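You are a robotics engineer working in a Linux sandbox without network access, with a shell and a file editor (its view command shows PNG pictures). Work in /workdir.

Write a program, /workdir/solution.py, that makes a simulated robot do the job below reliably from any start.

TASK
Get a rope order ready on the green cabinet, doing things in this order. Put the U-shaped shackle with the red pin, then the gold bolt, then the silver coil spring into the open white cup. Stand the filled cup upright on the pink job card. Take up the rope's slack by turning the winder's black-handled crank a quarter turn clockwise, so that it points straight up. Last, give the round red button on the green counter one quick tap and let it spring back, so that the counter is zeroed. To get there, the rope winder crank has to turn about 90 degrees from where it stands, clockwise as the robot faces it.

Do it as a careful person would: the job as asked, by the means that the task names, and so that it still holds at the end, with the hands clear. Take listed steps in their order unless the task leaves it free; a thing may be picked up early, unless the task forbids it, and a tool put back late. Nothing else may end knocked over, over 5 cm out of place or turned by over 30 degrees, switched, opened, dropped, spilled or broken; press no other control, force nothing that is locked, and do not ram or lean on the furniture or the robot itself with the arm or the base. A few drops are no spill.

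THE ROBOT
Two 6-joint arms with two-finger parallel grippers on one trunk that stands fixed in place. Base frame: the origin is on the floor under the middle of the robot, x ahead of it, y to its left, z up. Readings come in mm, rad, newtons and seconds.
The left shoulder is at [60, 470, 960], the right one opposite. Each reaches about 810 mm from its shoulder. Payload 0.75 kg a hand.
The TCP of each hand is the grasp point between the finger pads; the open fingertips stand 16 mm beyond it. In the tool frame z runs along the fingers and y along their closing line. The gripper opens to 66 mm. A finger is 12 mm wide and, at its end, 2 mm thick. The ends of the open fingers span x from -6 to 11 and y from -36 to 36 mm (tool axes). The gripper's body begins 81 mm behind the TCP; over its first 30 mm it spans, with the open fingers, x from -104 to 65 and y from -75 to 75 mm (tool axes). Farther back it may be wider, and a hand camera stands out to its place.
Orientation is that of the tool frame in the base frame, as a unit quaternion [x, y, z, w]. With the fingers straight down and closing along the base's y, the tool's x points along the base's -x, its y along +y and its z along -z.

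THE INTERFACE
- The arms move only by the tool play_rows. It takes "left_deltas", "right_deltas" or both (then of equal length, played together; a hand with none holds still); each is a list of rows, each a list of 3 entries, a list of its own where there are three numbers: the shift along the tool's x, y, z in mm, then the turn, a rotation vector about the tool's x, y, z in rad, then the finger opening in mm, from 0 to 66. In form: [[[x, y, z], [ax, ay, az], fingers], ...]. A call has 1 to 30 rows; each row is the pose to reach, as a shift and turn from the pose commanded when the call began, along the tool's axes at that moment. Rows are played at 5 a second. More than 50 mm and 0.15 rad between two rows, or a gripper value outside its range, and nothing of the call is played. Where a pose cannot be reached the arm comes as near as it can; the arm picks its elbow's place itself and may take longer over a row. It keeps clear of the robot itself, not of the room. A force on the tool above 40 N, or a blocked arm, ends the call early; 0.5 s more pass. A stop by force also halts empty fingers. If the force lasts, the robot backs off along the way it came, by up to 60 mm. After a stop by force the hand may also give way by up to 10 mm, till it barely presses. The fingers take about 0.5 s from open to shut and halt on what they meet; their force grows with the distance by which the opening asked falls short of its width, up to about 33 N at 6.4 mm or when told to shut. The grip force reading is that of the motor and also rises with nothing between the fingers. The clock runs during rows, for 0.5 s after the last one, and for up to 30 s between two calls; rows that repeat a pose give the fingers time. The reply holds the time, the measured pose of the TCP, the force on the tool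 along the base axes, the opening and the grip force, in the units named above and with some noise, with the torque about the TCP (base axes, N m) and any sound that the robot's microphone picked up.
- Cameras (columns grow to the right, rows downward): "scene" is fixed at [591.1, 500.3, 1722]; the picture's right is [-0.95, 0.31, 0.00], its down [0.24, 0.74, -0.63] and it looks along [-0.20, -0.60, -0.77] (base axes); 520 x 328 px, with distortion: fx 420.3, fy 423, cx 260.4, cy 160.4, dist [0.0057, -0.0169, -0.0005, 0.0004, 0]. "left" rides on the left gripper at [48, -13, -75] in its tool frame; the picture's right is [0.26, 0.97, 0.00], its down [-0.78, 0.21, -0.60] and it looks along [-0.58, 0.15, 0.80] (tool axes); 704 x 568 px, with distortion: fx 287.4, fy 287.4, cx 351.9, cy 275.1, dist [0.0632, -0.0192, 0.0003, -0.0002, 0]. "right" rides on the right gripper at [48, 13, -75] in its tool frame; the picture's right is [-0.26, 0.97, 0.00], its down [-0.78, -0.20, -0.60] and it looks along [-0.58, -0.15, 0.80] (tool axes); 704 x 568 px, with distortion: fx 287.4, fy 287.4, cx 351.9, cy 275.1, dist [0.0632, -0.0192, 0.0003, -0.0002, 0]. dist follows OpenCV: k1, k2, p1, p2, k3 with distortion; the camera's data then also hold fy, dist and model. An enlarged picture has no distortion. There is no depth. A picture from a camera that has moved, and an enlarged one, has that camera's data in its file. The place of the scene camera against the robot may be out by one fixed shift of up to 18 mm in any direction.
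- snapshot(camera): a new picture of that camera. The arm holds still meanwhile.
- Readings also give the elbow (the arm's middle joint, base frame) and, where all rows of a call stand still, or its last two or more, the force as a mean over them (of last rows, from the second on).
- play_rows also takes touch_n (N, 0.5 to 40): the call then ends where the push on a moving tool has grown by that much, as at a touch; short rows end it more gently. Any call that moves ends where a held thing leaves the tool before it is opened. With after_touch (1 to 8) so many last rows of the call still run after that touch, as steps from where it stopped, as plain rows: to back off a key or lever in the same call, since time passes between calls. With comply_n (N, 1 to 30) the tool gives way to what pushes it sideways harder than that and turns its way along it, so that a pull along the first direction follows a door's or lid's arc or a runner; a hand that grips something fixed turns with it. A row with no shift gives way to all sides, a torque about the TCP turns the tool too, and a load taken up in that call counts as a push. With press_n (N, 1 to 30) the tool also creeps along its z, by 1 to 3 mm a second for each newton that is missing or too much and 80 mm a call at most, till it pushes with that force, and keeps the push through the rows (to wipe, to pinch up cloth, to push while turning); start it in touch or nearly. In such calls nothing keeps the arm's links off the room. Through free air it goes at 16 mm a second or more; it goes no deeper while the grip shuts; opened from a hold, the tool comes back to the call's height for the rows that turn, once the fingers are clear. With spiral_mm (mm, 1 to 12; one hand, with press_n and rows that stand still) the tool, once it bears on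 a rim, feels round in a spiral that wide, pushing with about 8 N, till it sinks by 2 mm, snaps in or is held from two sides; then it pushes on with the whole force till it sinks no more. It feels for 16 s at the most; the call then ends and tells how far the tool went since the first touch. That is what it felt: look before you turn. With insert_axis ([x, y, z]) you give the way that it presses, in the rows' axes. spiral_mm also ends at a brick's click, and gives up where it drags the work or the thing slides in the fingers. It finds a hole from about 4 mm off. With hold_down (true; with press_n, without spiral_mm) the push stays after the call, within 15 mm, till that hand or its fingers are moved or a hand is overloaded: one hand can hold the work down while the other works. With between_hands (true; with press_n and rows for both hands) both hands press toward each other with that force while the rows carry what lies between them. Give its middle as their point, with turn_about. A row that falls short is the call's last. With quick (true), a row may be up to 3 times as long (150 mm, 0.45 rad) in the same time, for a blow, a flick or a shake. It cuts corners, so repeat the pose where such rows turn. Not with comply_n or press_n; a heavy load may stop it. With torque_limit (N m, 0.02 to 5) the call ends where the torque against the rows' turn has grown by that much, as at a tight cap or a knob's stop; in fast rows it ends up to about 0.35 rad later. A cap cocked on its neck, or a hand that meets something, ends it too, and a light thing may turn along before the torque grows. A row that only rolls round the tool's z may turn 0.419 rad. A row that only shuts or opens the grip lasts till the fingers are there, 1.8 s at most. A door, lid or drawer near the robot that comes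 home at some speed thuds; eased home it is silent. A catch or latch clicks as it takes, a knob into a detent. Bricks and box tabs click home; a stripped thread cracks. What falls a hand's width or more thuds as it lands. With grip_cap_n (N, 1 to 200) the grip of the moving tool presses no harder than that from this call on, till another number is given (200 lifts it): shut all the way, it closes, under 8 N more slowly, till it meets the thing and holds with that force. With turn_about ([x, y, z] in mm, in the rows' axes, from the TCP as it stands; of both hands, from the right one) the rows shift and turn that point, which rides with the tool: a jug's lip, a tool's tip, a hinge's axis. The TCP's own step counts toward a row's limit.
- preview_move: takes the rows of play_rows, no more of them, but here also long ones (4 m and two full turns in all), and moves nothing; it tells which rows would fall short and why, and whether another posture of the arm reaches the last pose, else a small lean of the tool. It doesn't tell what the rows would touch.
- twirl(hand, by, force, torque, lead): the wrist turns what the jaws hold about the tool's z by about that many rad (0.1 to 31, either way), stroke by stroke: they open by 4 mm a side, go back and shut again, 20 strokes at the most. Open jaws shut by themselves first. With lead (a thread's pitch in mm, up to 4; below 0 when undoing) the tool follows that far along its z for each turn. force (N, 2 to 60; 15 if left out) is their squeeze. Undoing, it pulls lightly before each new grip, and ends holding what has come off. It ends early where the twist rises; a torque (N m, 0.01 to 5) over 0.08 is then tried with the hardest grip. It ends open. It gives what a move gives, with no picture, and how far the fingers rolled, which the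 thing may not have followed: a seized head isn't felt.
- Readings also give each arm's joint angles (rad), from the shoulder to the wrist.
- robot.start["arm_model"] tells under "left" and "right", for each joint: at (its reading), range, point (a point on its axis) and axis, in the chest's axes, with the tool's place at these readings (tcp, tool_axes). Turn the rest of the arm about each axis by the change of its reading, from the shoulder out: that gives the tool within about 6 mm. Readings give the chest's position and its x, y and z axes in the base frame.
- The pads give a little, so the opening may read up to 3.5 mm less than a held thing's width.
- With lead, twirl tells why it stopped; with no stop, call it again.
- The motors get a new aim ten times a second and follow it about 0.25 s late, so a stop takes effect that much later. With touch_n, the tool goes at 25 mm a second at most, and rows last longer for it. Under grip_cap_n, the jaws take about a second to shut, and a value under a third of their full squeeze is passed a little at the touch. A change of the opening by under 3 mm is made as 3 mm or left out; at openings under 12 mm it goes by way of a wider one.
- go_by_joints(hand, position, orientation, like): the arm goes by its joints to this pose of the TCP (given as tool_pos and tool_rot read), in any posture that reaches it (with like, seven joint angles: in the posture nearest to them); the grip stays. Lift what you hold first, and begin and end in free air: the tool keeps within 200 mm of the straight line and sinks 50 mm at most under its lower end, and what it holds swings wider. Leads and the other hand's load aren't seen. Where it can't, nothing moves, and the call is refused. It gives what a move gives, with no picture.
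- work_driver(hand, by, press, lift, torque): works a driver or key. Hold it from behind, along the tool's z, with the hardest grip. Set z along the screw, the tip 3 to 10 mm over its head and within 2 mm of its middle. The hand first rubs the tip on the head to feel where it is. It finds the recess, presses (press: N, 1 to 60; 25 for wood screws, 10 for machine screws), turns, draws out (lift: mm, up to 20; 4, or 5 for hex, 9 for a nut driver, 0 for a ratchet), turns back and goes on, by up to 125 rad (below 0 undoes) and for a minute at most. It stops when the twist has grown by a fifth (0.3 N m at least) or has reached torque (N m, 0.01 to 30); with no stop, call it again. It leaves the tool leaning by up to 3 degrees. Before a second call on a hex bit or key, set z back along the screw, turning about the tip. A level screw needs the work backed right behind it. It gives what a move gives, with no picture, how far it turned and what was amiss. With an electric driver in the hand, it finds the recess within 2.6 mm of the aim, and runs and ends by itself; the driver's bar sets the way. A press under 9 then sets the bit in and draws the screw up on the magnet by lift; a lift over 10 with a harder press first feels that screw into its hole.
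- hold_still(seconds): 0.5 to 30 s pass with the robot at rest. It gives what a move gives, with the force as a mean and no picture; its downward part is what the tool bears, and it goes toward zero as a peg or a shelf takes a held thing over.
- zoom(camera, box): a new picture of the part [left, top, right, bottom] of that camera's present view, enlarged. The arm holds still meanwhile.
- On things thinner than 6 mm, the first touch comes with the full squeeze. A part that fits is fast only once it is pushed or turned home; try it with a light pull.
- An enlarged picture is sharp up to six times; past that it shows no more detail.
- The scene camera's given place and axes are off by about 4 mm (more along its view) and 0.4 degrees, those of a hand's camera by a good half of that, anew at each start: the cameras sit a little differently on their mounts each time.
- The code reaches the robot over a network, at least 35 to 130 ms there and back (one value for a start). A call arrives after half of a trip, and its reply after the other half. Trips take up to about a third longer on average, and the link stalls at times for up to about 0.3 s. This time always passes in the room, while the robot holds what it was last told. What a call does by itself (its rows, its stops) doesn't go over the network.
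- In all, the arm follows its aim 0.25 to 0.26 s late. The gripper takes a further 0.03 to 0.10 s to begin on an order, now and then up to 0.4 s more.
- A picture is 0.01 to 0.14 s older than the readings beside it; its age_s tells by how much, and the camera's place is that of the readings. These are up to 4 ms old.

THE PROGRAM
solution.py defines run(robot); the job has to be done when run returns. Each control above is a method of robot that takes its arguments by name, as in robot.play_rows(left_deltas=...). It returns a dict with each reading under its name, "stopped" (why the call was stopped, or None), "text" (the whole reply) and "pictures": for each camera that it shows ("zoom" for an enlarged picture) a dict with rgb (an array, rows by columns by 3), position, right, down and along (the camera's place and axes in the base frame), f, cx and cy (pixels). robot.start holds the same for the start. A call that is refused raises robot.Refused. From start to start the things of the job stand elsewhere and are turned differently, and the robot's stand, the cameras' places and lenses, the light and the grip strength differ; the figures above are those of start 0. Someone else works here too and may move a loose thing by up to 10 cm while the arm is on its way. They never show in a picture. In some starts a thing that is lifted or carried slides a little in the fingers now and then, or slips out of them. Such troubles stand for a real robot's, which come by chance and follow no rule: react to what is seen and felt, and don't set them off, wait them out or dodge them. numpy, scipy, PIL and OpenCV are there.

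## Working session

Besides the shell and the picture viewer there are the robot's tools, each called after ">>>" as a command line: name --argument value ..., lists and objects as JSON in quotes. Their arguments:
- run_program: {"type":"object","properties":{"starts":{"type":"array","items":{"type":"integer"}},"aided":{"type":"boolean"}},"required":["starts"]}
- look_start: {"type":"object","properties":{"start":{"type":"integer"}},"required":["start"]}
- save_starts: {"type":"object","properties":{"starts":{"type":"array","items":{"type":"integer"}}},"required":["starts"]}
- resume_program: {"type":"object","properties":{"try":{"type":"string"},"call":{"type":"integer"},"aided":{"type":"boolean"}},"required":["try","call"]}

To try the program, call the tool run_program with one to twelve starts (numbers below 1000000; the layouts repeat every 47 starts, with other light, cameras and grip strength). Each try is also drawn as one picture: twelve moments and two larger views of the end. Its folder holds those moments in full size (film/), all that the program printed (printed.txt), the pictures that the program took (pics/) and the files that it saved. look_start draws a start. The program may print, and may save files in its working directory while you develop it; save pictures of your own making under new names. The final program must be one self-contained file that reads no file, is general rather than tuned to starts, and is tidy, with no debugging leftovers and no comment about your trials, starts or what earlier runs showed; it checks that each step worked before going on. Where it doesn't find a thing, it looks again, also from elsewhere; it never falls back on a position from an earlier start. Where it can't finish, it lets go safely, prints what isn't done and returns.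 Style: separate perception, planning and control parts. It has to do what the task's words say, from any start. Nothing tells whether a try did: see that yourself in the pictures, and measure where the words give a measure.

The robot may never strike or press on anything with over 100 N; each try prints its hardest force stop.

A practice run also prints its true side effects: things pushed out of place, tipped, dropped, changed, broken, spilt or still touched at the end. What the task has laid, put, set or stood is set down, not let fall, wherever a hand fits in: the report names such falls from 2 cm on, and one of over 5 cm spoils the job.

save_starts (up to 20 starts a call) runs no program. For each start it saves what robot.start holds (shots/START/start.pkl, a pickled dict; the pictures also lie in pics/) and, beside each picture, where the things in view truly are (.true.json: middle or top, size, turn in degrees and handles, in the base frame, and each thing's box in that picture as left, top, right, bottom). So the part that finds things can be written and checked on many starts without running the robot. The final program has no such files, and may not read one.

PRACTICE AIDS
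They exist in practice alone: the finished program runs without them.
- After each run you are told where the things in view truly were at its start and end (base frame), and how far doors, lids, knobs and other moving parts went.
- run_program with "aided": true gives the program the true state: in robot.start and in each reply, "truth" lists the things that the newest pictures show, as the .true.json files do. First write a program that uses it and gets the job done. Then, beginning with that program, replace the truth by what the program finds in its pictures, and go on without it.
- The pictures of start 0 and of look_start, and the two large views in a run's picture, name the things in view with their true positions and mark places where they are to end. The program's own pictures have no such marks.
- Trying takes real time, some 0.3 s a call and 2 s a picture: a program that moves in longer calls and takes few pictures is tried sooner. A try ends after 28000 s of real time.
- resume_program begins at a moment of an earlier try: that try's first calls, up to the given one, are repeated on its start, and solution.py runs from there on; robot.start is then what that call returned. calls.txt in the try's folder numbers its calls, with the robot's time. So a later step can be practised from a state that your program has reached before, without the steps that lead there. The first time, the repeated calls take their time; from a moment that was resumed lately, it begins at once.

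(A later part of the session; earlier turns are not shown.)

```bash
cd /workdir; cat src/00_head* src/10_model* src/20_calib*
```

```text
"""Get a rope order ready: fill the cup, stand it on the job card, turn the crank, zero the counter.

Lengths are in mm, angles in rad. Everything is worked out in the station frame: the base frame's
axes, with the origin on the floor under the crank's pivot. Where that lies is found in the pictures.
"""
from dataclasses import dataclass

import cv2
import numpy as np
from scipy import ndimage, optimize
from scipy.spatial.transform import Rotation

# ======================================================================================
# Geometry
# ======================================================================================
X, Y, Z = np.eye(3)


def about(axis, angle):
    """Rotation matrices about coordinate axis 0, 1 or 2, for one angle or an array of them."""
    angle = np.asarray(angle, float)
    i, j = (axis + 1) % 3, (axis + 2) % 3
    rot = np.zeros(angle.shape + (3, 3))
    rot[..., axis, axis] = 1
    rot[..., i, i] = rot[..., j, j] = np.cos(angle)
    rot[..., j, i] = np.sin(angle)
    rot[..., i, j] = -np.sin(angle)
    return rot


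def from_rotvec(vector):
    return Rotation.from_rotvec(vector).as_matrix()


def to_rotvec(rot):
    return Rotation.from_matrix(rot).as_rotvec()


def norm(vector):
    return np.linalg.norm(vector, axis=-1)


def unit(vector):
    return vector / np.maximum(norm(vector), 1e-9)[..., None]


def heading(angle):
    """Level unit vectors at these angles from x."""
    return np.stack([np.cos(angle), np.sin(angle), np.zeros_like(angle)], -1)


def at_height(point, z):
    return np.array([point[0], point[1], z], float)


def grid(*axes):
    """All combinations of the given values, one a row."""
    return np.stack(np.meshgrid(*axes, indexing='ij'), -1).reshape(-1, len(axes)).astype(float)


@dataclass
class Pose:
    """Place and axes of the tool, or arrays of them."""
    pos: np.ndarray
    rot: np.ndarray

    def back(self, distance):
        """This pose drawn back along the fingers."""
        return Pose(self.pos - distance * self.rot[..., 2], self.rot)

    def shifted(self, shift):
        return Pose(self.pos + shift, self.rot)

    def turned(self, rot, centre):
        return Pose(centre + (self.pos - centre) @ rot.T, rot @ self.rot)

    def local(self, balls):
        """Balls (x, y, z, radius) in the tool frame of this pose."""
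        return np.c_[(balls[:, :3] - self.pos) @ self.rot, balls[:, 3]]

    def near(self, other, shift, turn):
        return norm(self.pos - other.pos) < shift and norm(to_rotvec(self.rot @ other.rot.T)) < turn

    def __getitem__(self, index):
        return Pose(self.pos[index], self.rot[index])


class Box:
    """A box along the station's axes."""

    def __init__(self, x, y, z):
        self.low, self.high = np.array([x, y, z], float).T

    def distance(self, points):
        out = np.maximum(self.low - points, points - self.high)
        return norm(np.maximum(out, 0)) + np.minimum(out.max(-1), 0)

    def outline(self):
        return grid(*zip(self.low, self.high))


class Rod:
    """A cylinder between two points."""

    def __init__(self, start, end, radius):
        start, end = np.array(start, float), np.array(end, float)
        self.middle, self.axis = (start + end) / 2, unit(end - start)
        self.half, self.radius = norm(end - start) / 2, radius

    def distance(self, points):
        offset = points - self.middle
        along = offset @ self.axis
        across = np.sqrt(np.maximum((offset ** 2).sum(-1) - along ** 2, 0)) - self.radius
        along = np.abs(along) - self.half
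        return np.hypot(np.maximum(across, 0), np.maximum(along, 0)) + np.minimum(np.maximum(across, along), 0)

    def outline(self):
        u = unit(np.cross(self.axis, Z if abs(self.axis[2]) < 0.9 else X))
        angle = np.linspace(0, 2 * np.pi, 20, endpoint=False)[:, None]
        ring = self.middle + self.radius * (np.cos(angle) * u + np.sin(angle) * np.cross(self.axis, u))
        return np.vstack([ring - self.half * self.axis, ring + self.half * self.axis])


# ======================================================================================
# Shapes of the station and of the robot
# ======================================================================================
TOP = 880.0
CABINET = Box((-170, 220), (-440, 320), (0, TOP))
PLATE = Box((-20, 160), (-80, 250), (TOP, 900))
FLANGES = Box((-20, 160), (-100, 270), (TOP, 884))
COUNTER = Box((0, 100), (120, 250), (900, 1010))
BUTTON = np.array([-15.0, 185.0, 935.0])
PIVOT = np.array([0.0, 0.0, 1050.0])
CRANK_RADIUS = 70.0
WINDER = [
    COUNTER,
    Box((135, 160), (-25, 25), (900, 1080)),            # post
    Rod((12, 0, 1050), (128, 0, 1050), 50),             # drum
    Rod((-8, 0, 1050), (12, 0, 1050), 15),              # hub
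    Rod((58, 190, 1180), (162, 190, 1180), 102),        # reel
    Rod((60, 0, 1003), (60, 130, 1003), 8),             # rope
]
SURROUNDINGS = [
    Box((230, 600), (-2000, 2000), (0, 2500)),          # wall
    Box((-220, 230), (-1500, -480), (0, 905)),          # cabinet on the right
    Box((-120, 230), (-1500, -555), (0, 965)),          # bins on it
    Box((55, 230), (-1500, -510), (1185, 1700)),        # organiser on the wall
    Box((-195, -145), (515, 565), (0, 2000)),           # shelf on the left: post, lower and upper boards
    Box((-195, 230), (530, 1500), (0, 1005)),
    Box((-195, 230), (530, 1500), (1365, 2000)),
]

# Cross-sections of a finger along the tool's z: z, x from, x to, inner and outer y beyond the opening.
FINGER = np.array([[16, -2, 10, 0, 2], [-20, -15, 17, 3, 17], [-40, -21, 20, 5, 24],
                   [-48, -23, 28, 6, 25], [-58, -24, 28, 6, 25], [-78, -20, 20, 6, 25]], float)
TIP = np.array([4.0, 0.0, 16.0])
TIP_CORNER = np.array([8.6, 0.5, 16.0])
WIDE_OPEN = 66.0


def finger_corners(section, side, opening):
    z, *xs, inner, outer = section
    return grid(xs, side * (opening / 2 + np.array([inner, outer])), [z])


class Kinematics:
    """One arm in closed form: yaw, shoulder, elbow and a spherical wrist, upright at zero."""
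    JOINTS = [0, 1, 3, 4, 5, 6]

    def __init__(self, model, chest):
        points = np.array(model['point'], float) + chest
        self.shoulder, elbow, wrist = points[[1, 3, 5]]
        self.upper, self.fore = norm(elbow - self.shoulder), norm(wrist - elbow)
        self.hand = norm(np.array(model['tcp']) + chest - wrist)
        side = np.sign(model['axis'][0][2])
        self.signs = np.array([side, 1, 1, side, 1, side])
        self.low, self.high = np.array(model['range'], float)[self.JOINTS].T
        angles = self.angles(model['at'])
        reach = elbow - self.shoulder
        self.bend = np.arctan2(reach @ heading(angles[0]), reach[2]) - angles[1]

    def angles(self, reading):
        return np.array(reading, float)[self.JOINTS] * self.signs

    def links(self, q):
        """Elbow, wrist, TCP and the tool's axes for joint angles (..., 6)."""
        yaw = about(2, q[..., 0])
        elbow = self.shoulder + self.upper * (yaw @ about(1, q[..., 1] + self.bend))[..., 2]
        forearm = yaw @ about(1, q[..., 1] + q[..., 2])
        wrist = elbow + self.fore * forearm[..., 2]
        rot = forearm @ about(2, q[..., 3]) @ about(1, q[..., 4]) @ about(2, q[..., 5])
        return elbow, wrist, wrist + self.hand * rot[..., 2], rot

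    def forward(self, q):
        return self.links(q)[2:]

    def inverse(self, pos, rot):
        """Joint angles with the elbow up and the wrist bent down; out of reach, the arm is straight."""
        wrist = pos - self.hand * rot[..., 2] - self.shoulder
        out, span = np.hypot(wrist[..., 0], wrist[..., 1]), norm(wrist)
        cosine = (span ** 2 - self.upper ** 2 - self.fore ** 2) / (2 * self.upper * self.fore)
        fold = np.arccos(np.clip(cosine, -1, 1))
        lean = np.arctan2(out, wrist[..., 2]) - np.arctan2(self.fore * np.sin(fold),
                                                          self.upper + self.fore * np.cos(fold))
        yaw = np.arctan2(wrist[..., 1], wrist[..., 0])
        rest = np.swapaxes(about(2, yaw) @ about(1, lean + fold), -1, -2) @ rot
        return np.stack(np.broadcast_arrays(
            yaw, lean - self.bend, fold + self.bend, np.arctan2(rest[..., 1, 2], rest[..., 0, 2]),
            np.arccos(np.clip(rest[..., 2, 2], -1, 1)), np.arctan2(rest[..., 2, 1], -rest[..., 2, 0])), -1)


# ======================================================================================
# Perception: pictures, and where the cameras truly are
# ======================================================================================
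class View:
    """An undistorted picture with the pose of its camera."""
    TOP_TINT = np.array([-0.04, -0.20, np.log(165)])

    def __init__(self, picture):
        self.f, self.centre = picture['f'], np.array([picture['cx'], picture['cy']])
        lens = np.array([[self.f, 0, picture['cx']], [0, picture.get('fy', self.f), picture['cy']], [0, 0, 1]])
        ideal = np.array([[self.f, 0, picture['cx']], [0, self.f, picture['cy']], [0, 0, 1]])
        raw = np.ascontiguousarray(picture['rgb'][..., :3], np.uint8)
        self.size = raw.shape[1::-1]
        maps = cv2.initUndistortRectifyMap(lens, np.array(picture.get('dist', np.zeros(5)), float), None,
                                           ideal, self.size, cv2.CV_32FC1)
        self.rgb = cv2.remap(raw, *maps, cv2.INTER_LINEAR, borderMode=cv2.BORDER_REPLICATE).astype(np.float32)
        self.valid = (maps[0] > 1) & (maps[0] < self.size[0] - 2) & (maps[1] > 1) & (maps[1] < self.size[1] - 2)
        self.pos = np.array(picture['position'], float)
        self.rot = Rotation.from_matrix(np.array([picture[k] for k in ('right', 'down', 'along')]).T).as_matrix()
        self.tint = None

    def project(self, points):
        """Pixels of points (..., 3); those behind the camera land far outside the picture."""
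        local = (points - self.pos) @ self.rot
        return np.clip(local[..., :2] / np.maximum(local[..., 2:], 0.5) * self.f + self.centre, -2e4, 2e4)

    def rays(self, pixels):
        flat = (pixels - self.centre) / self.f
        return unit(np.concatenate([flat, np.ones(flat.shape[:-1] + (1,))], -1)) @ self.rot.T

    def sample(self, image, pixels):
        """Values of an image at pixels (rows, columns, 2), zero outside it."""
        return cv2.remap(image.astype(np.float32, copy=False), pixels.astype(np.float32), None, cv2.INTER_LINEAR)

    def cover(self, bodies, margin):
        """Mask of the pixels that convex bodies, each given by its corners, hide."""
        mask = np.zeros(self.valid.shape, np.uint8)
        for corners in bodies:
            depth = (corners - self.pos) @ self.rot[:, 2] - 5
            front, back = depth > 0, depth <= 0
            if front.any():
                share = (depth[front, None] / (depth[front, None] - depth[back]))[..., None]
                cut = corners[front, None] + share * (corners[back] - corners[front, None])
                pixels = self.project(np.vstack([corners[front], cut.reshape(-1, 3)]))
                cv2.fillConvexPoly(mask, cv2.convexHull(pixels.astype(np.int32)), 1)
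        return cv2.dilate(mask, np.ones((2 * margin + 1,) * 2, np.uint8)) > 0

    def hide_fingers(self, pos, rot, opening):
        bodies = [np.vstack([finger_corners(a, side, opening), finger_corners(b, side, opening)]) @ rot.T + pos
                  for side in (1, -1) for a, b in zip(FINGER, FINGER[1:])]
        self.valid &= ~self.cover(bodies, 14)

    def balance(self, region, usual=None):
        """Set tint: each pixel's log red/green, log blue/green and log brightness against the cabinet's top.

        The top's own three values are sought in a region, near the usual ones if there are any, and returned.
        """
        log = np.log(cv2.GaussianBlur(self.rgb, (0, 0), 0.8) + 4)
        tint = np.dstack([log[..., 0] - log[..., 1], log[..., 2] - log[..., 1], log[..., 1]])
        some = tint[region & self.valid][::5]
        some = some[some[:, 2] > np.log(70)]
        table = self.TOP_TINT if usual is None else usual
        for width in (0.11, 0.08, 0.06, 0.04) if usual is None else (0.05, 0.04):
            near = some[norm(some[:, :2] - table[:2]) < width]
            if len(near) > 300:
                table = np.median(near, 0)
        self.tint = (tint - table).astype(np.float32)
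        return table

    def table_green(self):
        red, blue, light = np.moveaxis(self.tint, -1, 0)
        return (np.hypot(red / 0.07, blue / 0.09) < 1) & (light > -0.9) & (light < 0.4)


def squared_up(view, covariance):
    """The camera's true axes, and their covariance, from lines: furniture and walls run along the base axes."""
    grey = cv2.cvtColor(view.rgb, cv2.COLOR_RGB2GRAY).astype(np.uint8)
    found = cv2.createLineSegmentDetector(cv2.LSD_REFINE_STD, 0.8, 0.6, 1.0).detect(grey)[0]
    ends = np.zeros((0, 2, 2)) if found is None else found.reshape(-1, 2, 2).astype(float)
    ends = ends[norm(ends[:, 1] - ends[:, 0]) > 18]
    if not len(ends):
        return view.rot, np.eye(3)
    red, green, blue = np.moveaxis(view.rgb, -1, 0)
    card = ndimage.binary_dilation((red > 1.2 * green) & (blue > green) & (red > 110), iterations=5)
    along = ends[:, :1] + np.linspace(0, 1, 9)[:, None] * (ends[:, 1:] - ends[:, :1])
    ends = ends[view.sample(view.valid & ~card, along).mean(1) > 0.7]
    rays, length = view.rays(ends), norm(ends[:, 1] - ends[:, 0])
    normals, sigma = unit(np.cross(rays[:, 0], rays[:, 1])), np.hypot(0.5 / length, 0.002)
    levers = np.sqrt(np.maximum(1 - unit(rays.sum(1)) ** 2, 0.03))

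    whitened = grid(*[np.linspace(-3, 3, 19)] * 3)
    turns, blur = whitened @ np.linalg.cholesky(covariance).T, np.sqrt(np.trace(covariance) / 3) / 5
    score = -2 * (whitened ** 2).sum(1)
    for normal, lever, width, votes in zip(normals, levers, np.hypot(sigma, blur), np.sqrt(length)):
        score += votes * np.exp(-0.5 * (np.abs((normal + np.cross(turns, normal)) / lever).min(1) / width) ** 2)

    turn, each = from_rotvec(turns[score.argmax()]), np.arange(len(normals))
    for slack in (1, 0.6, 0.3, 0.15, 0, 0, 0):
        turned = normals @ turn.T
        axis = np.abs(turned / levers).argmin(1)
        angle, rows = (turned / levers)[each, axis], np.cross(turned, np.eye(3)[axis]) / levers[each, axis, None]
        width = np.hypot(sigma, slack * blur)
        weight = 1 / width ** 2 / (1 + (angle / (2 * width)) ** 2) ** 2
        information = rows.T @ (weight[:, None] * rows) + np.eye(3) * 10
        turn = from_rotvec(-np.linalg.solve(information + np.linalg.inv(covariance), rows.T @ (weight * angle))) @ turn
    return turn @ view.rot, np.linalg.inv(information)


# Borders of the cabinet's green top: axis across, place, side where the green is, extent, what stands there.
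BORDERS = [
    (1, CABINET.low[1], 1, (-165, 215), None),
    (1, CABINET.high[1], -1, (-165, 215), None),
    (0, CABINET.high[0], -1, (-435, 315), None),
    (0, PLATE.low[0], -1, (-98, 268), PLATE),
    (1, FLANGES.low[1], -1, (-17, 157), FLANGES),
    (1, FLANGES.high[1], 1, (-17, 157), FLANGES),
]


def strongest_steps(view, pixels, across, inside, usable, reach):
    """For each pixel, how far along `across` the nearest sharp step into the mask `inside` lies (nan: none)."""
    offsets = np.arange(-60, 61)
    strips = pixels[:, None] + offsets[:, None] * across[:, None]
    ahead, behind = [ndimage.correlate1d(view.sample(inside, strips), k / k.sum(), mode='nearest')
                     for k in (1.0 * (np.arange(-8, 9) > 3), 1.0 * (np.arange(-6, 7) < 0))]
    step = norm(ndimage.gaussian_filter1d(view.sample(view.rgb, strips), 1.0, axis=1, order=1))
    good = ((step == ndimage.maximum_filter1d(step, 7)) & (step > 3) & (ahead > 0.75) & (behind < 0.25)
            & (ndimage.minimum_filter1d(view.sample(usable, strips), 15) > 0.99) & (np.abs(offsets) < reach[:, None]))
    best = np.where(good, np.abs(offsets), 99).argmin(1).clip(1, len(offsets) - 2)
    each = np.arange(len(pixels))
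    before, top, after = (step[each, best + k] for k in (-1, 0, 1))
    place = offsets[best] + 0.5 * (before - after) / np.minimum(before - 2 * top + after, -1e-6)
    return np.where(good[each, best], place, np.nan)


def border_marks(view, doubt):
    """Marks on the borders of the top, sought within `doubt` mm of where they should show.

    A mark is a point and a direction of a known line, and a pixel at which that line is seen.
    """
    green = view.table_green().astype(np.float32)
    usable = (view.valid & ~view.cover([s.outline() for s in WINDER], 6)).astype(np.float32)
    marks = []
    for axis, place, side, extent, solid in BORDERS:
        from_green = (view.pos[axis] - place) * side > 0
        points = np.zeros((int(np.ptp(extent) / 3), 3))
        points[:, axis], points[:, 1 - axis] = place, np.linspace(*extent, len(points))
        points[:, 2] = TOP if from_green or not solid else solid.high[2]
        way = np.cross(np.eye(3)[axis] * side, Z)
        points = points[(view.sample(usable, view.project(points)[None])[0] > 0.99) & (norm(points - view.pos) < 560)]
        if len(points) < 12 or not (from_green or solid):
            continue
        pixels = view.project(points)
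        along = unit(view.project(points + way) - pixels)
        across = np.c_[along[:, 1], -along[:, 0]]
        scale = view.f / ((points - view.pos) @ view.rot[:, 2])
        found = strongest_steps(view, pixels, across, green, usable, 3 + doubt * scale) / scale
        agree = np.abs(found[:, None] - found) < 1.2
        run = (pixels - pixels[0]) @ along[0]
        chosen = agree[agree.sum(1).argmax()]
        for _ in range(3):
            if chosen.sum() >= 12:
                line = np.polyval(np.polyfit(run[chosen], (found * scale)[chosen], 1), run)
                chosen = np.abs(found * scale - line) < 1.0
        if chosen.sum() >= max(12, 0.5 * np.isfinite(found).sum()):
            ends = np.flatnonzero(chosen)[[chosen.sum() // 6, -1 - chosen.sum() // 6]]
            marks += [(points[i], way, pixels[i] + line[i] * across[i]) for i in ends]
    return marks


def button_marks(view, doubt):
    """Marks through the red button, if it shows whole."""
    body = Rod(BUTTON, BUTTON + 12 * X, 8)
    if (body.middle - view.pos) @ view.rot[:, 2] < 50 or view.pos[0] > BUTTON[0] - 30:
        return []
    expected = cv2.moments(cv2.convexHull(view.project(body.outline()).astype(np.float32)))
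    centre = np.array([expected['m10'], expected['m01']]) / expected['m00']
    _, labels, stats, centres = cv2.connectedComponentsWithStats((view.tint[..., 0] > 0.55).astype(np.uint8))
    edge = np.unique(labels[ndimage.binary_dilation(~view.valid, iterations=2)])
    for label in np.argsort(norm(centres - centre)):
        near = norm(centres[label] - centre) < (doubt + 3) * view.f / norm(body.middle - view.pos)
        if near and label not in edge and 0.75 < stats[label, cv2.CC_STAT_AREA] / expected['m00'] < 1.3:
            pixel = view.project(body.middle) + centres[label] - centre
            return [(body.middle, Y, pixel), (body.middle, Z, pixel)]
    return []


def fingertip_marks(view, pos, rot, opening):
    """Marks through the corners of the fingertips, in the tool frame; the tool is at pos, rot for the view."""
    marks, dark = [], np.log(view.rgb.max(2) + 20)
    for side in (1, -1):
        outline = np.array([TIP_CORNER, TIP_CORNER - 12 * X, TIP_CORNER + [7, 15, -36]]) + opening / 2 * Y
        outline[:, 1] *= side
        corner, *edges = view.project(outline @ rot.T + pos)
        first, second = unit(np.array(edges) - corner)
        share = grid(*[np.arange(-12, 13)] * 2)[:, ::-1] @ np.linalg.inv([first, second])
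        wedge = 1 / (1 + np.exp(2 * share.min(1).reshape(25, 25).astype(np.float32)))
        left, top = corner.astype(int) - 34
        match = cv2.matchTemplate(dark[top:top + 69, left:left + 69], wedge, cv2.TM_CCOEFF_NORMED)
        match = cv2.resize(match, None, fx=5, fy=5, interpolation=cv2.INTER_CUBIC)
        _, best, _, place = cv2.minMaxLoc(match)
        if best > 0.93:
            pixel = (np.array(place) - 2) / 5 + [left + 12, top + 12]
            marks += [(outline[0], X, pixel), (outline[0], Y, pixel)]
    return marks


def find_station(views):
    """Rough place of the station in the base frame, from the outline of the green top."""
    cell = 5.0
    xs, ys = np.arange(0, 1000, cell), np.arange(-950, 800, cell)
    cells = grid(xs, ys, [TOP]).reshape(len(xs), len(ys), 3)
    tx, ty = np.arange(-170, 261, cell), np.arange(-480, 361, cell)
    places = grid(tx, ty, [TOP]).reshape(len(tx), len(ty), 3)
    free = (CABINET.distance(places) <= 0) & (FLANGES.distance(places) > 0)
    template = np.where(free, np.exp(-ndimage.distance_transform_edt(free) * cell / 25), -1.5).astype(np.float32)
    score = 0
    for view in views:
        pixels = view.project(cells)
        view.balance(view.cover([grid((200, 800), (-700, 550), [TOP])], 0))
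        green = view.sample(view.table_green() & view.valid, pixels)
        score = score + cv2.matchTemplate(green, template, cv2.TM_CCORR)
    i, j = np.unravel_index(score.argmax(), score.shape)
    return np.array([xs[i] - tx[0] - 8, ys[j] - ty[0], 0.0])


class Calibration:
    """Turns an arm's readings into true poses in the station frame, learning from every picture.

    Unknowns: six joint offsets, the shift to the station frame, the camera's shift and turn on its mount.
    """
    SPREAD = np.r_[np.radians([0.8, 0.4, 0.4, 3, 3, 3]), 15, 15, 4, 2.5, 2.5, 2.5, np.radians([0.25] * 3)]

    def __init__(self, kin, q, view):
        self.kin = kin
        pos, rot = kin.forward(q)
        self.mount = (rot.T @ (view.pos - pos), rot.T @ view.rot)
        self.expected, self.state = np.zeros((2, len(self.SPREAD)))
        self.covariance = np.diag(self.SPREAD ** 2)
        self.postures, self.axes, self.marks, self.tops = [], [], [], []

    def start_at(self, station):
        """Set the station's rough place in the base frame."""
        self.expected[6:9] = self.state[6:9] = -station

    def shoulder(self):
        return self.kin.shoulder + self.state[6:9]

    def links(self, q):
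        elbow, wrist, pos, rot = self.kin.links(q + self.state[:6])
        return elbow + self.state[6:9], wrist + self.state[6:9], pos + self.state[6:9], rot

    def tool(self, q):
        return self.links(q)[2:]

    def joints(self, pos, rot):
        """The readings at which the tool truly has this pose."""
        return self.kin.inverse(pos - self.state[6:9], rot) - self.state[:6]

    def camera(self, q, states):
        """Camera poses (states, postures, ...). The tool frame stands in as one more, last posture."""
        pos, rot = self.kin.forward(q + states[:, None, :6])
        pos = np.concatenate([pos + states[:, None, 6:9], np.zeros_like(pos[:, :1])], 1)
        rot = np.concatenate([rot, np.broadcast_to(np.eye(3), rot[:, :1].shape)], 1)
        return (pos + np.einsum('spij,sj->spi', rot, self.mount[0] + states[:, 9:12]),
                rot @ (from_rotvec(states[:, 12:]) @ self.mount[1])[:, None])

    def nudged(self):
        """The state, and then the state with each unknown changed a little."""
        return self.state + np.vstack([np.zeros_like(self.SPREAD), np.diag(self.SPREAD) * 1e-4])

    def place(self, view):
        """Give a view its camera's pose and the doubt in it; returns the covariance of its shift and turn."""
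        pos, rot = (a[:, 0] for a in self.camera(view.q[None], self.nudged()))
        view.pos, view.rot = pos[0], rot[0]
        rows = np.c_[pos[1:] - pos[0], to_rotvec(rot[1:] @ rot[0].T)].T / self.SPREAD * 1e4
        covariance = rows @ self.covariance @ rows.T
        view.doubt = np.sqrt(np.linalg.eigvalsh(covariance[:3, :3])[-1])
        return covariance

    def level(self, picture, opening):
        """Learn from the fingertips and the straight lines in a picture of this arm's camera; returns its view."""
        view = View(picture)
        rot = view.rot @ self.mount[1].T
        pos = view.pos - rot @ self.mount[0]
        view.q, view.number = self.kin.inverse(pos, rot), len(self.postures)
        view.hide_fingers(pos, rot, opening)
        if opening > 60:
            self.add_marks(view, -1, fingertip_marks(view, pos, rot, opening))
        axes, covariance = squared_up(view, self.place(view)[3:, 3:] + np.eye(3) * np.radians(0.5) ** 2)
        self.postures.append(view.q)
        self.axes.append((axes, np.linalg.cholesky(np.linalg.inv(covariance + np.eye(3) * np.radians(0.12) ** 2)).T))
        self.solve()
        self.place(view)
        return view

    def anchor(self, view):
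        """Learn from the station's borders and button in a levelled view."""
        self.place(view)
        top = view.cover([CABINET.outline()[1::2]], 0) & ~view.cover([PLATE.outline(), FLANGES.outline()], 3)
        self.tops.append(view.balance(top, np.median(self.tops, 0) if len(self.tops) > 2 else None))
        view.marks = border_marks(view, 6 + 3 * view.doubt) + button_marks(view, 6 + 3 * view.doubt)
        self.add_marks(view, view.number, view.marks)
        self.solve()
        self.place(view)

    def add_marks(self, view, posture, marks):
        for point, way, pixel in marks:
            sigma = 1.5 / view.f if posture < 0 else np.hypot(0.6 / view.f, 0.8 / norm(point - view.pos))
            self.marks.append((posture, point, way, view.rays(pixel) @ view.rot, sigma))

    def misfits(self, states):
        """How far all that was seen is from what these states predict, in standard deviations."""
        pos, rot = self.camera(np.array(self.postures), states)
        axes, whiten = map(np.array, zip(*self.axes))
        turns = to_rotvec((axes @ np.swapaxes(rot[:, :-1], -1, -2)).reshape(-1, 3, 3)).reshape(len(states), -1, 3)
        misfits = np.einsum('pij,spj->spi', whiten, turns).reshape(len(states), -1)
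        if not self.marks:
            return misfits
        posture, point, way, ray, sigma = map(np.array, zip(*self.marks))
        normal = unit(np.cross(point - pos[:, posture], way))
        return np.c_[misfits, np.einsum('smi,smij,mj->sm', normal, rot[:, posture], ray) / sigma]

    def solve(self):
        for tolerance in (30, 15, 8, 5, 3, 2.5, 2.5):
            misfits = self.misfits(self.nudged())
            rows, weight = (misfits[1:] - misfits[0]).T * 1e4, 1 / (1 + (misfits[0] / tolerance) ** 2) ** 2
            covariance = np.linalg.inv(rows.T @ (weight[:, None] * rows) + np.eye(len(self.state)))
            pull = rows.T @ (weight * misfits[0]) + (self.state - self.expected) / self.SPREAD
            self.state = self.state - self.SPREAD * (covariance @ pull)
        self.covariance = covariance * np.outer(self.SPREAD, self.SPREAD)
```

```bash
cd /workdir; cat src/25_things*
```

```text
# ======================================================================================
# Perception: the loose things
# ======================================================================================
def cone(height, foot, top):
    return np.vstack([Rod((0, 0, 0), Z * 0.01, foot).outline(), Rod(Z * height, Z * (height - 0.01), top).outline()])


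@dataclass(eq=False, repr=False)
class Kind:
    """A kind of thing. Its own frame has x along it and the origin on the surface under its middle."""
    name: str
    colour: str
    outline: np.ndarray         # corners of the convex part that has this colour
    rods: tuple = ()            # its whole body: start, end, radius
    round: bool = False
    telling: float = 1.0        # the less this is, the smaller the part of it that tells it from all else


SHACKLE = Kind('shackle', 'red', Rod((-24.5, -26, 6), (-24.5, 26, 6), 5.5).outline(),
               (((-24.5, -26, 6), (-24.5, 26, 6), 6), ((-20, -17, 5), (14, -17, 5), 5),
                ((-20, 17, 5), (14, 17, 5), 5), ((14, -17, 5), (26, -6, 5), 5), ((14, 17, 5), (26, 6, 5), 5)))
BOLT = Kind('bolt', 'gold', Rod((-31, 0, 8), (31, 0, 8), 6).outline(),
            (((-32, 0, 9), (32, 0, 9), 10),))
SPRING = Kind('spring', 'silver', Rod((-26, 0, 10.5), (26, 0, 10.5), 7.5).outline(),
              (((-28, 0, 10), (28, 0, 10), 10),))
CUP = Kind('cup', 'white', cone(60, 50, 55), (((0, 0, 0), (0, 0, 60), 55),), True)
FILTER = Kind('oil filter', 'white', cone(72, 37, 35), (((0, 0, 0), (0, 0, 76), 39),), True)
CARD = Kind('card', 'pink', grid((-63.5, 63.5), (-38, 38), [1.5]), telling=0.2)
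# Errors of a thing's place: well known, to be looked at again, and no longer there.
KNOWN, DOUBTFUL, LOST = 13.0, 25.0, 100.0


@dataclass(eq=False)
class Thing:
    kind: Kind
    pos: np.ndarray
    yaw: float = 0.0
    seen: float = 1.0           # the share of it that was in view
    error: float = 0.0          # how far off its place may be

    def placed(self, points):
        return np.array(points, float) @ about(2, self.yaw).T + self.pos

    def solids(self):
        return [Rod(*self.placed([start, end]), radius) for start, end, radius in self.kind.rods]


def colour_masks(view):
    """For each colour, the pixels that have it and those that plainly do not."""
    red, blue, light = np.moveaxis(view.tint, -1, 0)
    neutral = np.abs(red - 0.03) < 0.12
    masks = {'red': (red > 0.55) & (blue < 0.25) & (blue > -0.3) & (light > -1.9),
             'gold': (red > -0.03) & (red < 0.6) & (blue < -0.22) & (light > -1.2),
             'pink': (red > 0.09) & (red < 0.6) & (red + 2 * blue > 0.62) & (blue > 0.18) & (light > -0.9)}
    masks['silver'] = neutral & ~masks['pink'] & (cv2.GaussianBlur(blue, (0, 0), 1.2) > 0.05) & (light > -1.3)
    masks = {name: (mask, ~mask) for name, mask in masks.items()}
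    masks['gold'] = (masks['gold'][0], (light < 0.12) | (blue > 0.03))
    coloured = ((np.abs(red) > 0.2) | (blue < -0.08)) & (light > -0.45) & ~masks['red'][0]
    coloured |= view.table_green() | masks['pink'][0]
    masks['white'] = (neutral & ~masks['pink'][0] & (blue > 0.07) & (light > -0.6), coloured)
    masks['pink'] = (masks['pink'][0], ~masks['white'][0])
    return masks


class Finder:
    """Finds things in a view by fitting their outlines to the pixels of their colour."""
    # By colour: the least share of the outline that has it, and of the margin that shows the top or the card.
    NEEDED = {'red': (0.7, 0.3), 'gold': (0.7, 0.35), 'silver': (0.68, 0.5), 'pink': (0.86, 0.15), 'white': (0.82, 0.1)}

    def __init__(self, view, hidden):
        self.view, self.masks = view, colour_masks(view)
        self.free = view.valid & ~view.cover([s.outline() for s in WINDER] + hidden, 3)
        self.bare = (view.cover([grid((-175, 220), (-445, 320), (TOP, TOP + 15))], 0)
                     & ~view.cover([PLATE.outline(), FLANGES.outline()], 2))
        self.ground = view.table_green() | self.masks['pink'][0]

    def evidence(self, kind, others):
        """1 where a pixel has the thing's colour, -1 where it plainly has not, else 0; and the pixels in view."""
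        in_view = self.free & ~self.view.cover([s.outline() for other in others for s in other.solids()], 2)
        own, other = self.masks[kind.colour]
        if kind.colour == 'silver':
            in_view &= self.bare
        return np.where(in_view, own * 1.0 - (other & ~own), 0).astype(np.float32), in_view

    def outline(self, thing):
        return cv2.convexHull(self.view.project(thing.placed(thing.kind.outline)).astype(np.float32))[:, 0]

    def silhouette(self, thing, image, margin=0):
        """An image's values inside the thing's outline, or in a margin round it; and the outline's area."""
        hull = self.outline(thing)
        low = np.clip(hull.min(0) - margin - 1, 0, self.view.size).astype(int)
        high = np.clip(hull.max(0) + margin + 2, 0, self.view.size).astype(int)
        window = image[low[1]:high[1], low[0]:high[0]]
        mask = np.zeros(window.shape, np.uint8)
        if mask.size:
            cv2.fillConvexPoly(mask, ((hull - low) * 8).astype(np.int32), 1, cv2.LINE_8, 3)
            if margin:
                mask = cv2.dilate(mask, np.ones((2 * margin + 1,) * 2, np.uint8)) - mask
        return window[mask > 0], max(cv2.contourArea(hull), 1)

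    def seeds(self, kind, evidence):
        """The places on the top that show most of the colour."""
        xs, ys = np.arange(-177, 205, 3.0), np.arange(-447, 316, 3.0)
        cells = grid(xs, ys, [TOP + kind.outline[:, 2].mean()]).reshape(len(xs), len(ys), 3)
        width = np.ptp(kind.outline[:, :2], axis=0).min() / 3
        shown = self.view.sample(evidence > 0, self.view.project(cells))
        score = cv2.GaussianBlur(shown, (0, 0), 0.4 * width) - 0.6 * cv2.GaussianBlur(shown, (0, 0), width)
        peaks = (score == ndimage.maximum_filter(score, int(width) + 9)) & (score > 0.12)
        return cells[peaks][np.argsort(-score[peaks])[:5]]

    def fit(self, kind, seed, yaws, evidence):
        """The thing's best fitting pose near a seed, beginning with the best of these yaws."""
        middle = kind.outline.mean(0) * [1, 1, 0]

        def posed(p):
            return Thing(kind, at_height(p, TOP) - about(2, p[2] / 30) @ middle, p[2] / 30)

        def score(p):
            return self.silhouette(posed(p), evidence)[0].sum()

        pose = max((np.r_[seed[:2], 30 * yaw] for yaw in yaws), key=score)
        ways = [way for way in grid((-1, 0, 1), (-1, 0, 1), [0] if kind.round else (-1, 0, 1)) if 0 < way @ way < 3]
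        best = score(pose)
        for step in (8, 4, 2, 1, 0.5):
            for _ in range(8):
                scores = [score(pose + step * way) for way in ways]
                if max(scores) <= best:
                    break
                pose, best = pose + step * ways[np.argmax(scores)], max(scores)
        return self.turn_shackle(posed(pose)) if kind is SHACKLE else posed(pose)

    def turn_shackle(self, shackle):
        """Choose the side of the pin on which the silver bow lies."""
        other = Thing(SHACKLE, shackle.placed([-49, 0, 0]), shackle.yaw + np.pi)
        bow = np.vstack([np.linspace(start, end, 12) for start, end, _ in SHACKLE.rods[1:]])
        silver = np.where(self.free, (self.masks['silver'][0] & self.bare) * 2 - 1, 0)
        return max((shackle, other), key=lambda t: self.view.sample(silver, self.view.project(t.placed(bow))[None]).sum())

    def support(self, thing, evidence):
        """The share of the outline that shows as an edge of the colour, in the direction where it is least."""
        hull = self.outline(thing)
        hull = np.vstack([hull, hull[:1]])
        run = np.r_[0, np.cumsum(norm(np.diff(hull, axis=0)))]
        points = np.stack([np.interp(np.linspace(0, run[-1], 81), run, c) for c in hull.T], 1)
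        middles, normals = (points[1:] + points[:-1]) / 2, unit(np.diff(points, axis=0)) @ [[0, -1], [1, 0]]
        inner, outer = self.view.sample(evidence, middles + (3 + run[-1] / 150) * np.stack([-normals, normals]))
        normals = normals[(inner > 0) & (outer < 0)]
        return np.linalg.eigvalsh(normals.T @ normals / len(middles))[0]

    def rate(self, thing, evidence, in_view):
        """How well a fitted thing matches, 0 for not at all. Also sets how much of it is seen, and its error."""
        inside, area = self.silhouette(thing, evidence)
        margin = int(np.sqrt(area) / 6) + 3
        around, ground = (self.silhouette(thing, image, margin)[0] for image in (evidence, self.ground))
        hits, ray = (inside > 0).sum(), self.view.pos - thing.pos
        thing.seen = min(self.silhouette(thing, in_view)[0].sum() / area, 1)
        blur = ray @ ray / ray[2] / 150
        thing.error = blur + self.view.doubt + 4 * (1 - thing.seen) + 0.2 / max(self.support(thing, evidence), 0.005)
        if hits < max(50, 0.4 * thing.seen * area) or thing.seen < 0.2 * thing.kind.telling or not 0 < blur < 9:
            return 0
        fill, spill = hits / np.count_nonzero(inside), (around > 0).sum() / max(np.count_nonzero(around), 1)
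        enough = np.greater((fill, ground.mean()), self.NEEDED[thing.kind.colour]).all()
        return (fill - 2 * spill) * np.sqrt(thing.seen) * (enough and spill < 0.16 and CABINET.distance(thing.pos) < 5)

    def find(self, kind, others, hint=None):
        """The best match for a kind of thing, or None. `others` are the known things, `hint` is its last pose."""
        evidence, in_view = self.evidence(kind, others)
        yaws = [0] if kind.round else np.arange(0, np.pi, 0.3)
        things = [self.fit(kind, seed, yaws, evidence) for seed in self.seeds(kind, evidence)]
        if hint and things:
            things.append(self.fit(kind, hint.placed(kind.outline.mean(0)), [hint.yaw], evidence))
        unmoved = [hint is not None and norm(thing.pos - hint.pos) < 15 for thing in things]
        rates = [self.rate(thing, evidence, in_view) * (1 + 0.3 * same) for thing, same in zip(things, unmoved)]
        return things[np.argmax(rates)] if any(rates) else None

    def rules_out(self, thing, others):
        """Whether the place of a thing is plainly in view, and empty."""
        inside, area = self.silhouette(thing, self.evidence(thing.kind, others)[0])
        return (inside < 0).sum() > 0.6 * area > 100 and thing.error < 6


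def find_in_cup(view, kind, cup):
    """A part as it lies in the cup, found by its colour or, the spring, by its coils; None if it does not show."""
    steps, under = np.arange(-60, 60, 0.5), 5 if kind is SHACKLE else 11
    places = (cup.pos + grid(steps, steps, [under + kind.outline[:, 2].mean()])).reshape(len(steps), len(steps), 3)
    pixels, opening = view.project(places), Rod(cup.pos + 59 * Z, cup.pos + 60 * Z, 48)
    mouth = view.sample(view.valid & view.cover([opening.outline()], 0), pixels) > 0.99
    red, blue, light = np.moveaxis(view.sample(view.tint, pixels), -1, 0)
    if kind is SPRING:
        plain = ndimage.binary_erosion(mouth & (red < 0.3) & (blue > -0.2), iterations=3)
        ripples = ndimage.gaussian_filter(1.0 * (plain & (np.abs(light - cv2.GaussianBlur(light, (0, 0), 3)) > 0.06)), 13)
        blobs = ndimage.label(ripples > 0.65 * ripples.max())[0]
        own = (blobs == blobs.flat[ripples.argmax()]) & (ripples.max() > 0.42)
    else:
        own = (red > 0.55) & (blue > -0.3) if kind is SHACKLE else (red > 0) & (red < 0.7) & (blue < -0.45)
        own &= mouth & (light > -1.9)
    if np.count_nonzero(own) < 400:
        return None
    middle, along = places[own].mean(0), np.linalg.eigh(np.cov(places[own].T))[1][:, -1]
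    if kind is SHACKLE:
        along = np.cross(along, Z) * np.sign(np.cross(along, Z) @ (cup.pos - middle))
    yaw = np.arctan2(along[1], along[0])
    return Thing(kind, middle - about(2, yaw) @ kind.outline.mean(0), yaw)


def counter_zeros(view):
    """How many noughts the counter shows: each encloses a tall hole. It reads zero with two."""
    ys, zs = np.arange(222, 150, -0.5), np.arange(989, 959, -0.5)
    display = view.sample(view.rgb[..., 1], view.project(grid([-2], ys, zs).reshape(len(ys), len(zs), 3)))
    holes = ndimage.find_objects(ndimage.label(display > np.percentile(display, [5, 70]).mean())[0])
    return sum(10 < (up.stop - up.start) / 2 < 18 and (across.stop - across.start) / 2 < 10 for across, up in holes)


def crank_angle(view, expected):
    """The angle, near the expected one, at which the crank's black handle shows; or None."""
    def contrast(angle):
        handle = [crank_solids(angle)[1].outline()]
        inside, around = view.cover(handle, 0), view.cover(handle, 7)
        if not inside.any() or view.valid[inside].mean() < 0.8:
            return 0
        return light[around & ~inside & view.valid].mean() - light[inside & view.valid].mean()

    light = np.clip(view.tint[..., 2], -1.4, -0.1)
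    candidates = expected + np.radians(np.arange(-30, 31))
    contrasts = [contrast(angle) for angle in candidates]
    return candidates[np.argmax(contrasts)] if max(contrasts) > 0.4 else None


def crank_solids(angle):
    """The crank's arm and its handle. The angle is 0 with the handle on the left and grows clockwise."""
    end = PIVOT + CRANK_RADIUS * about(0, angle) @ Y
    return [Rod(PIVOT - 4 * X, end - 4 * X, 9), Rod(end - 80 * X, end - 10 * X, 11)]


class World:
    """What is known of the crank and of the things that lie on the top."""

    def __init__(self):
        self.lying = [CUP, FILTER, SHACKLE, BOLT, CARD, SPRING]
        self.things, self.in_sight = {}, set()
        self.crank = 0.0

    def others(self, *kinds):
        return [thing for kind, thing in self.things.items() if kind not in kinds and thing.error < LOST]

    def solids(self, *without):
        fixed = [FLANGES, PLATE] + WINDER + SURROUNDINGS + ([] if 'crank' in without else crank_solids(self.crank))
        return fixed + [solid for thing in self.others(*without) for solid in thing.solids()]

    def remove(self, kind):
        """A thing no longer lies on the top."""
        self.lying.remove(kind)
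        del self.things[kind]

    def add(self, kind, place):
        """A thing has come to lie about here."""
        self.lying.insert(0 if kind is CUP else len(self.lying), kind)
        self.things[kind] = Thing(kind, at_height(place, TOP), error=DOUBTFUL)

    def update(self, view, hidden):
        """Take in a view; `hidden` holds the corners of what the hand carries."""
        finder = Finder(view, hidden + [solid.outline() for solid in crank_solids(self.crank)])
        self.in_sight = set()
        for kind in self.lying:
            old = self.things.get(kind)
            new = finder.find(kind, self.others(kind), old)
            if old and new and old.error < LOST and norm(new.pos - old.pos) < old.error + new.error + 2:
                self.things[kind] = new if new.error < 1.5 * old.error + 1 else old
            elif new and new.seen > kind.telling * (0.55 if old else 0.75):
                self.things[kind] = new
            else:
                if old and finder.rules_out(old, self.others(kind)):
                    old.error = LOST
                continue
            self.in_sight.add(kind)
```

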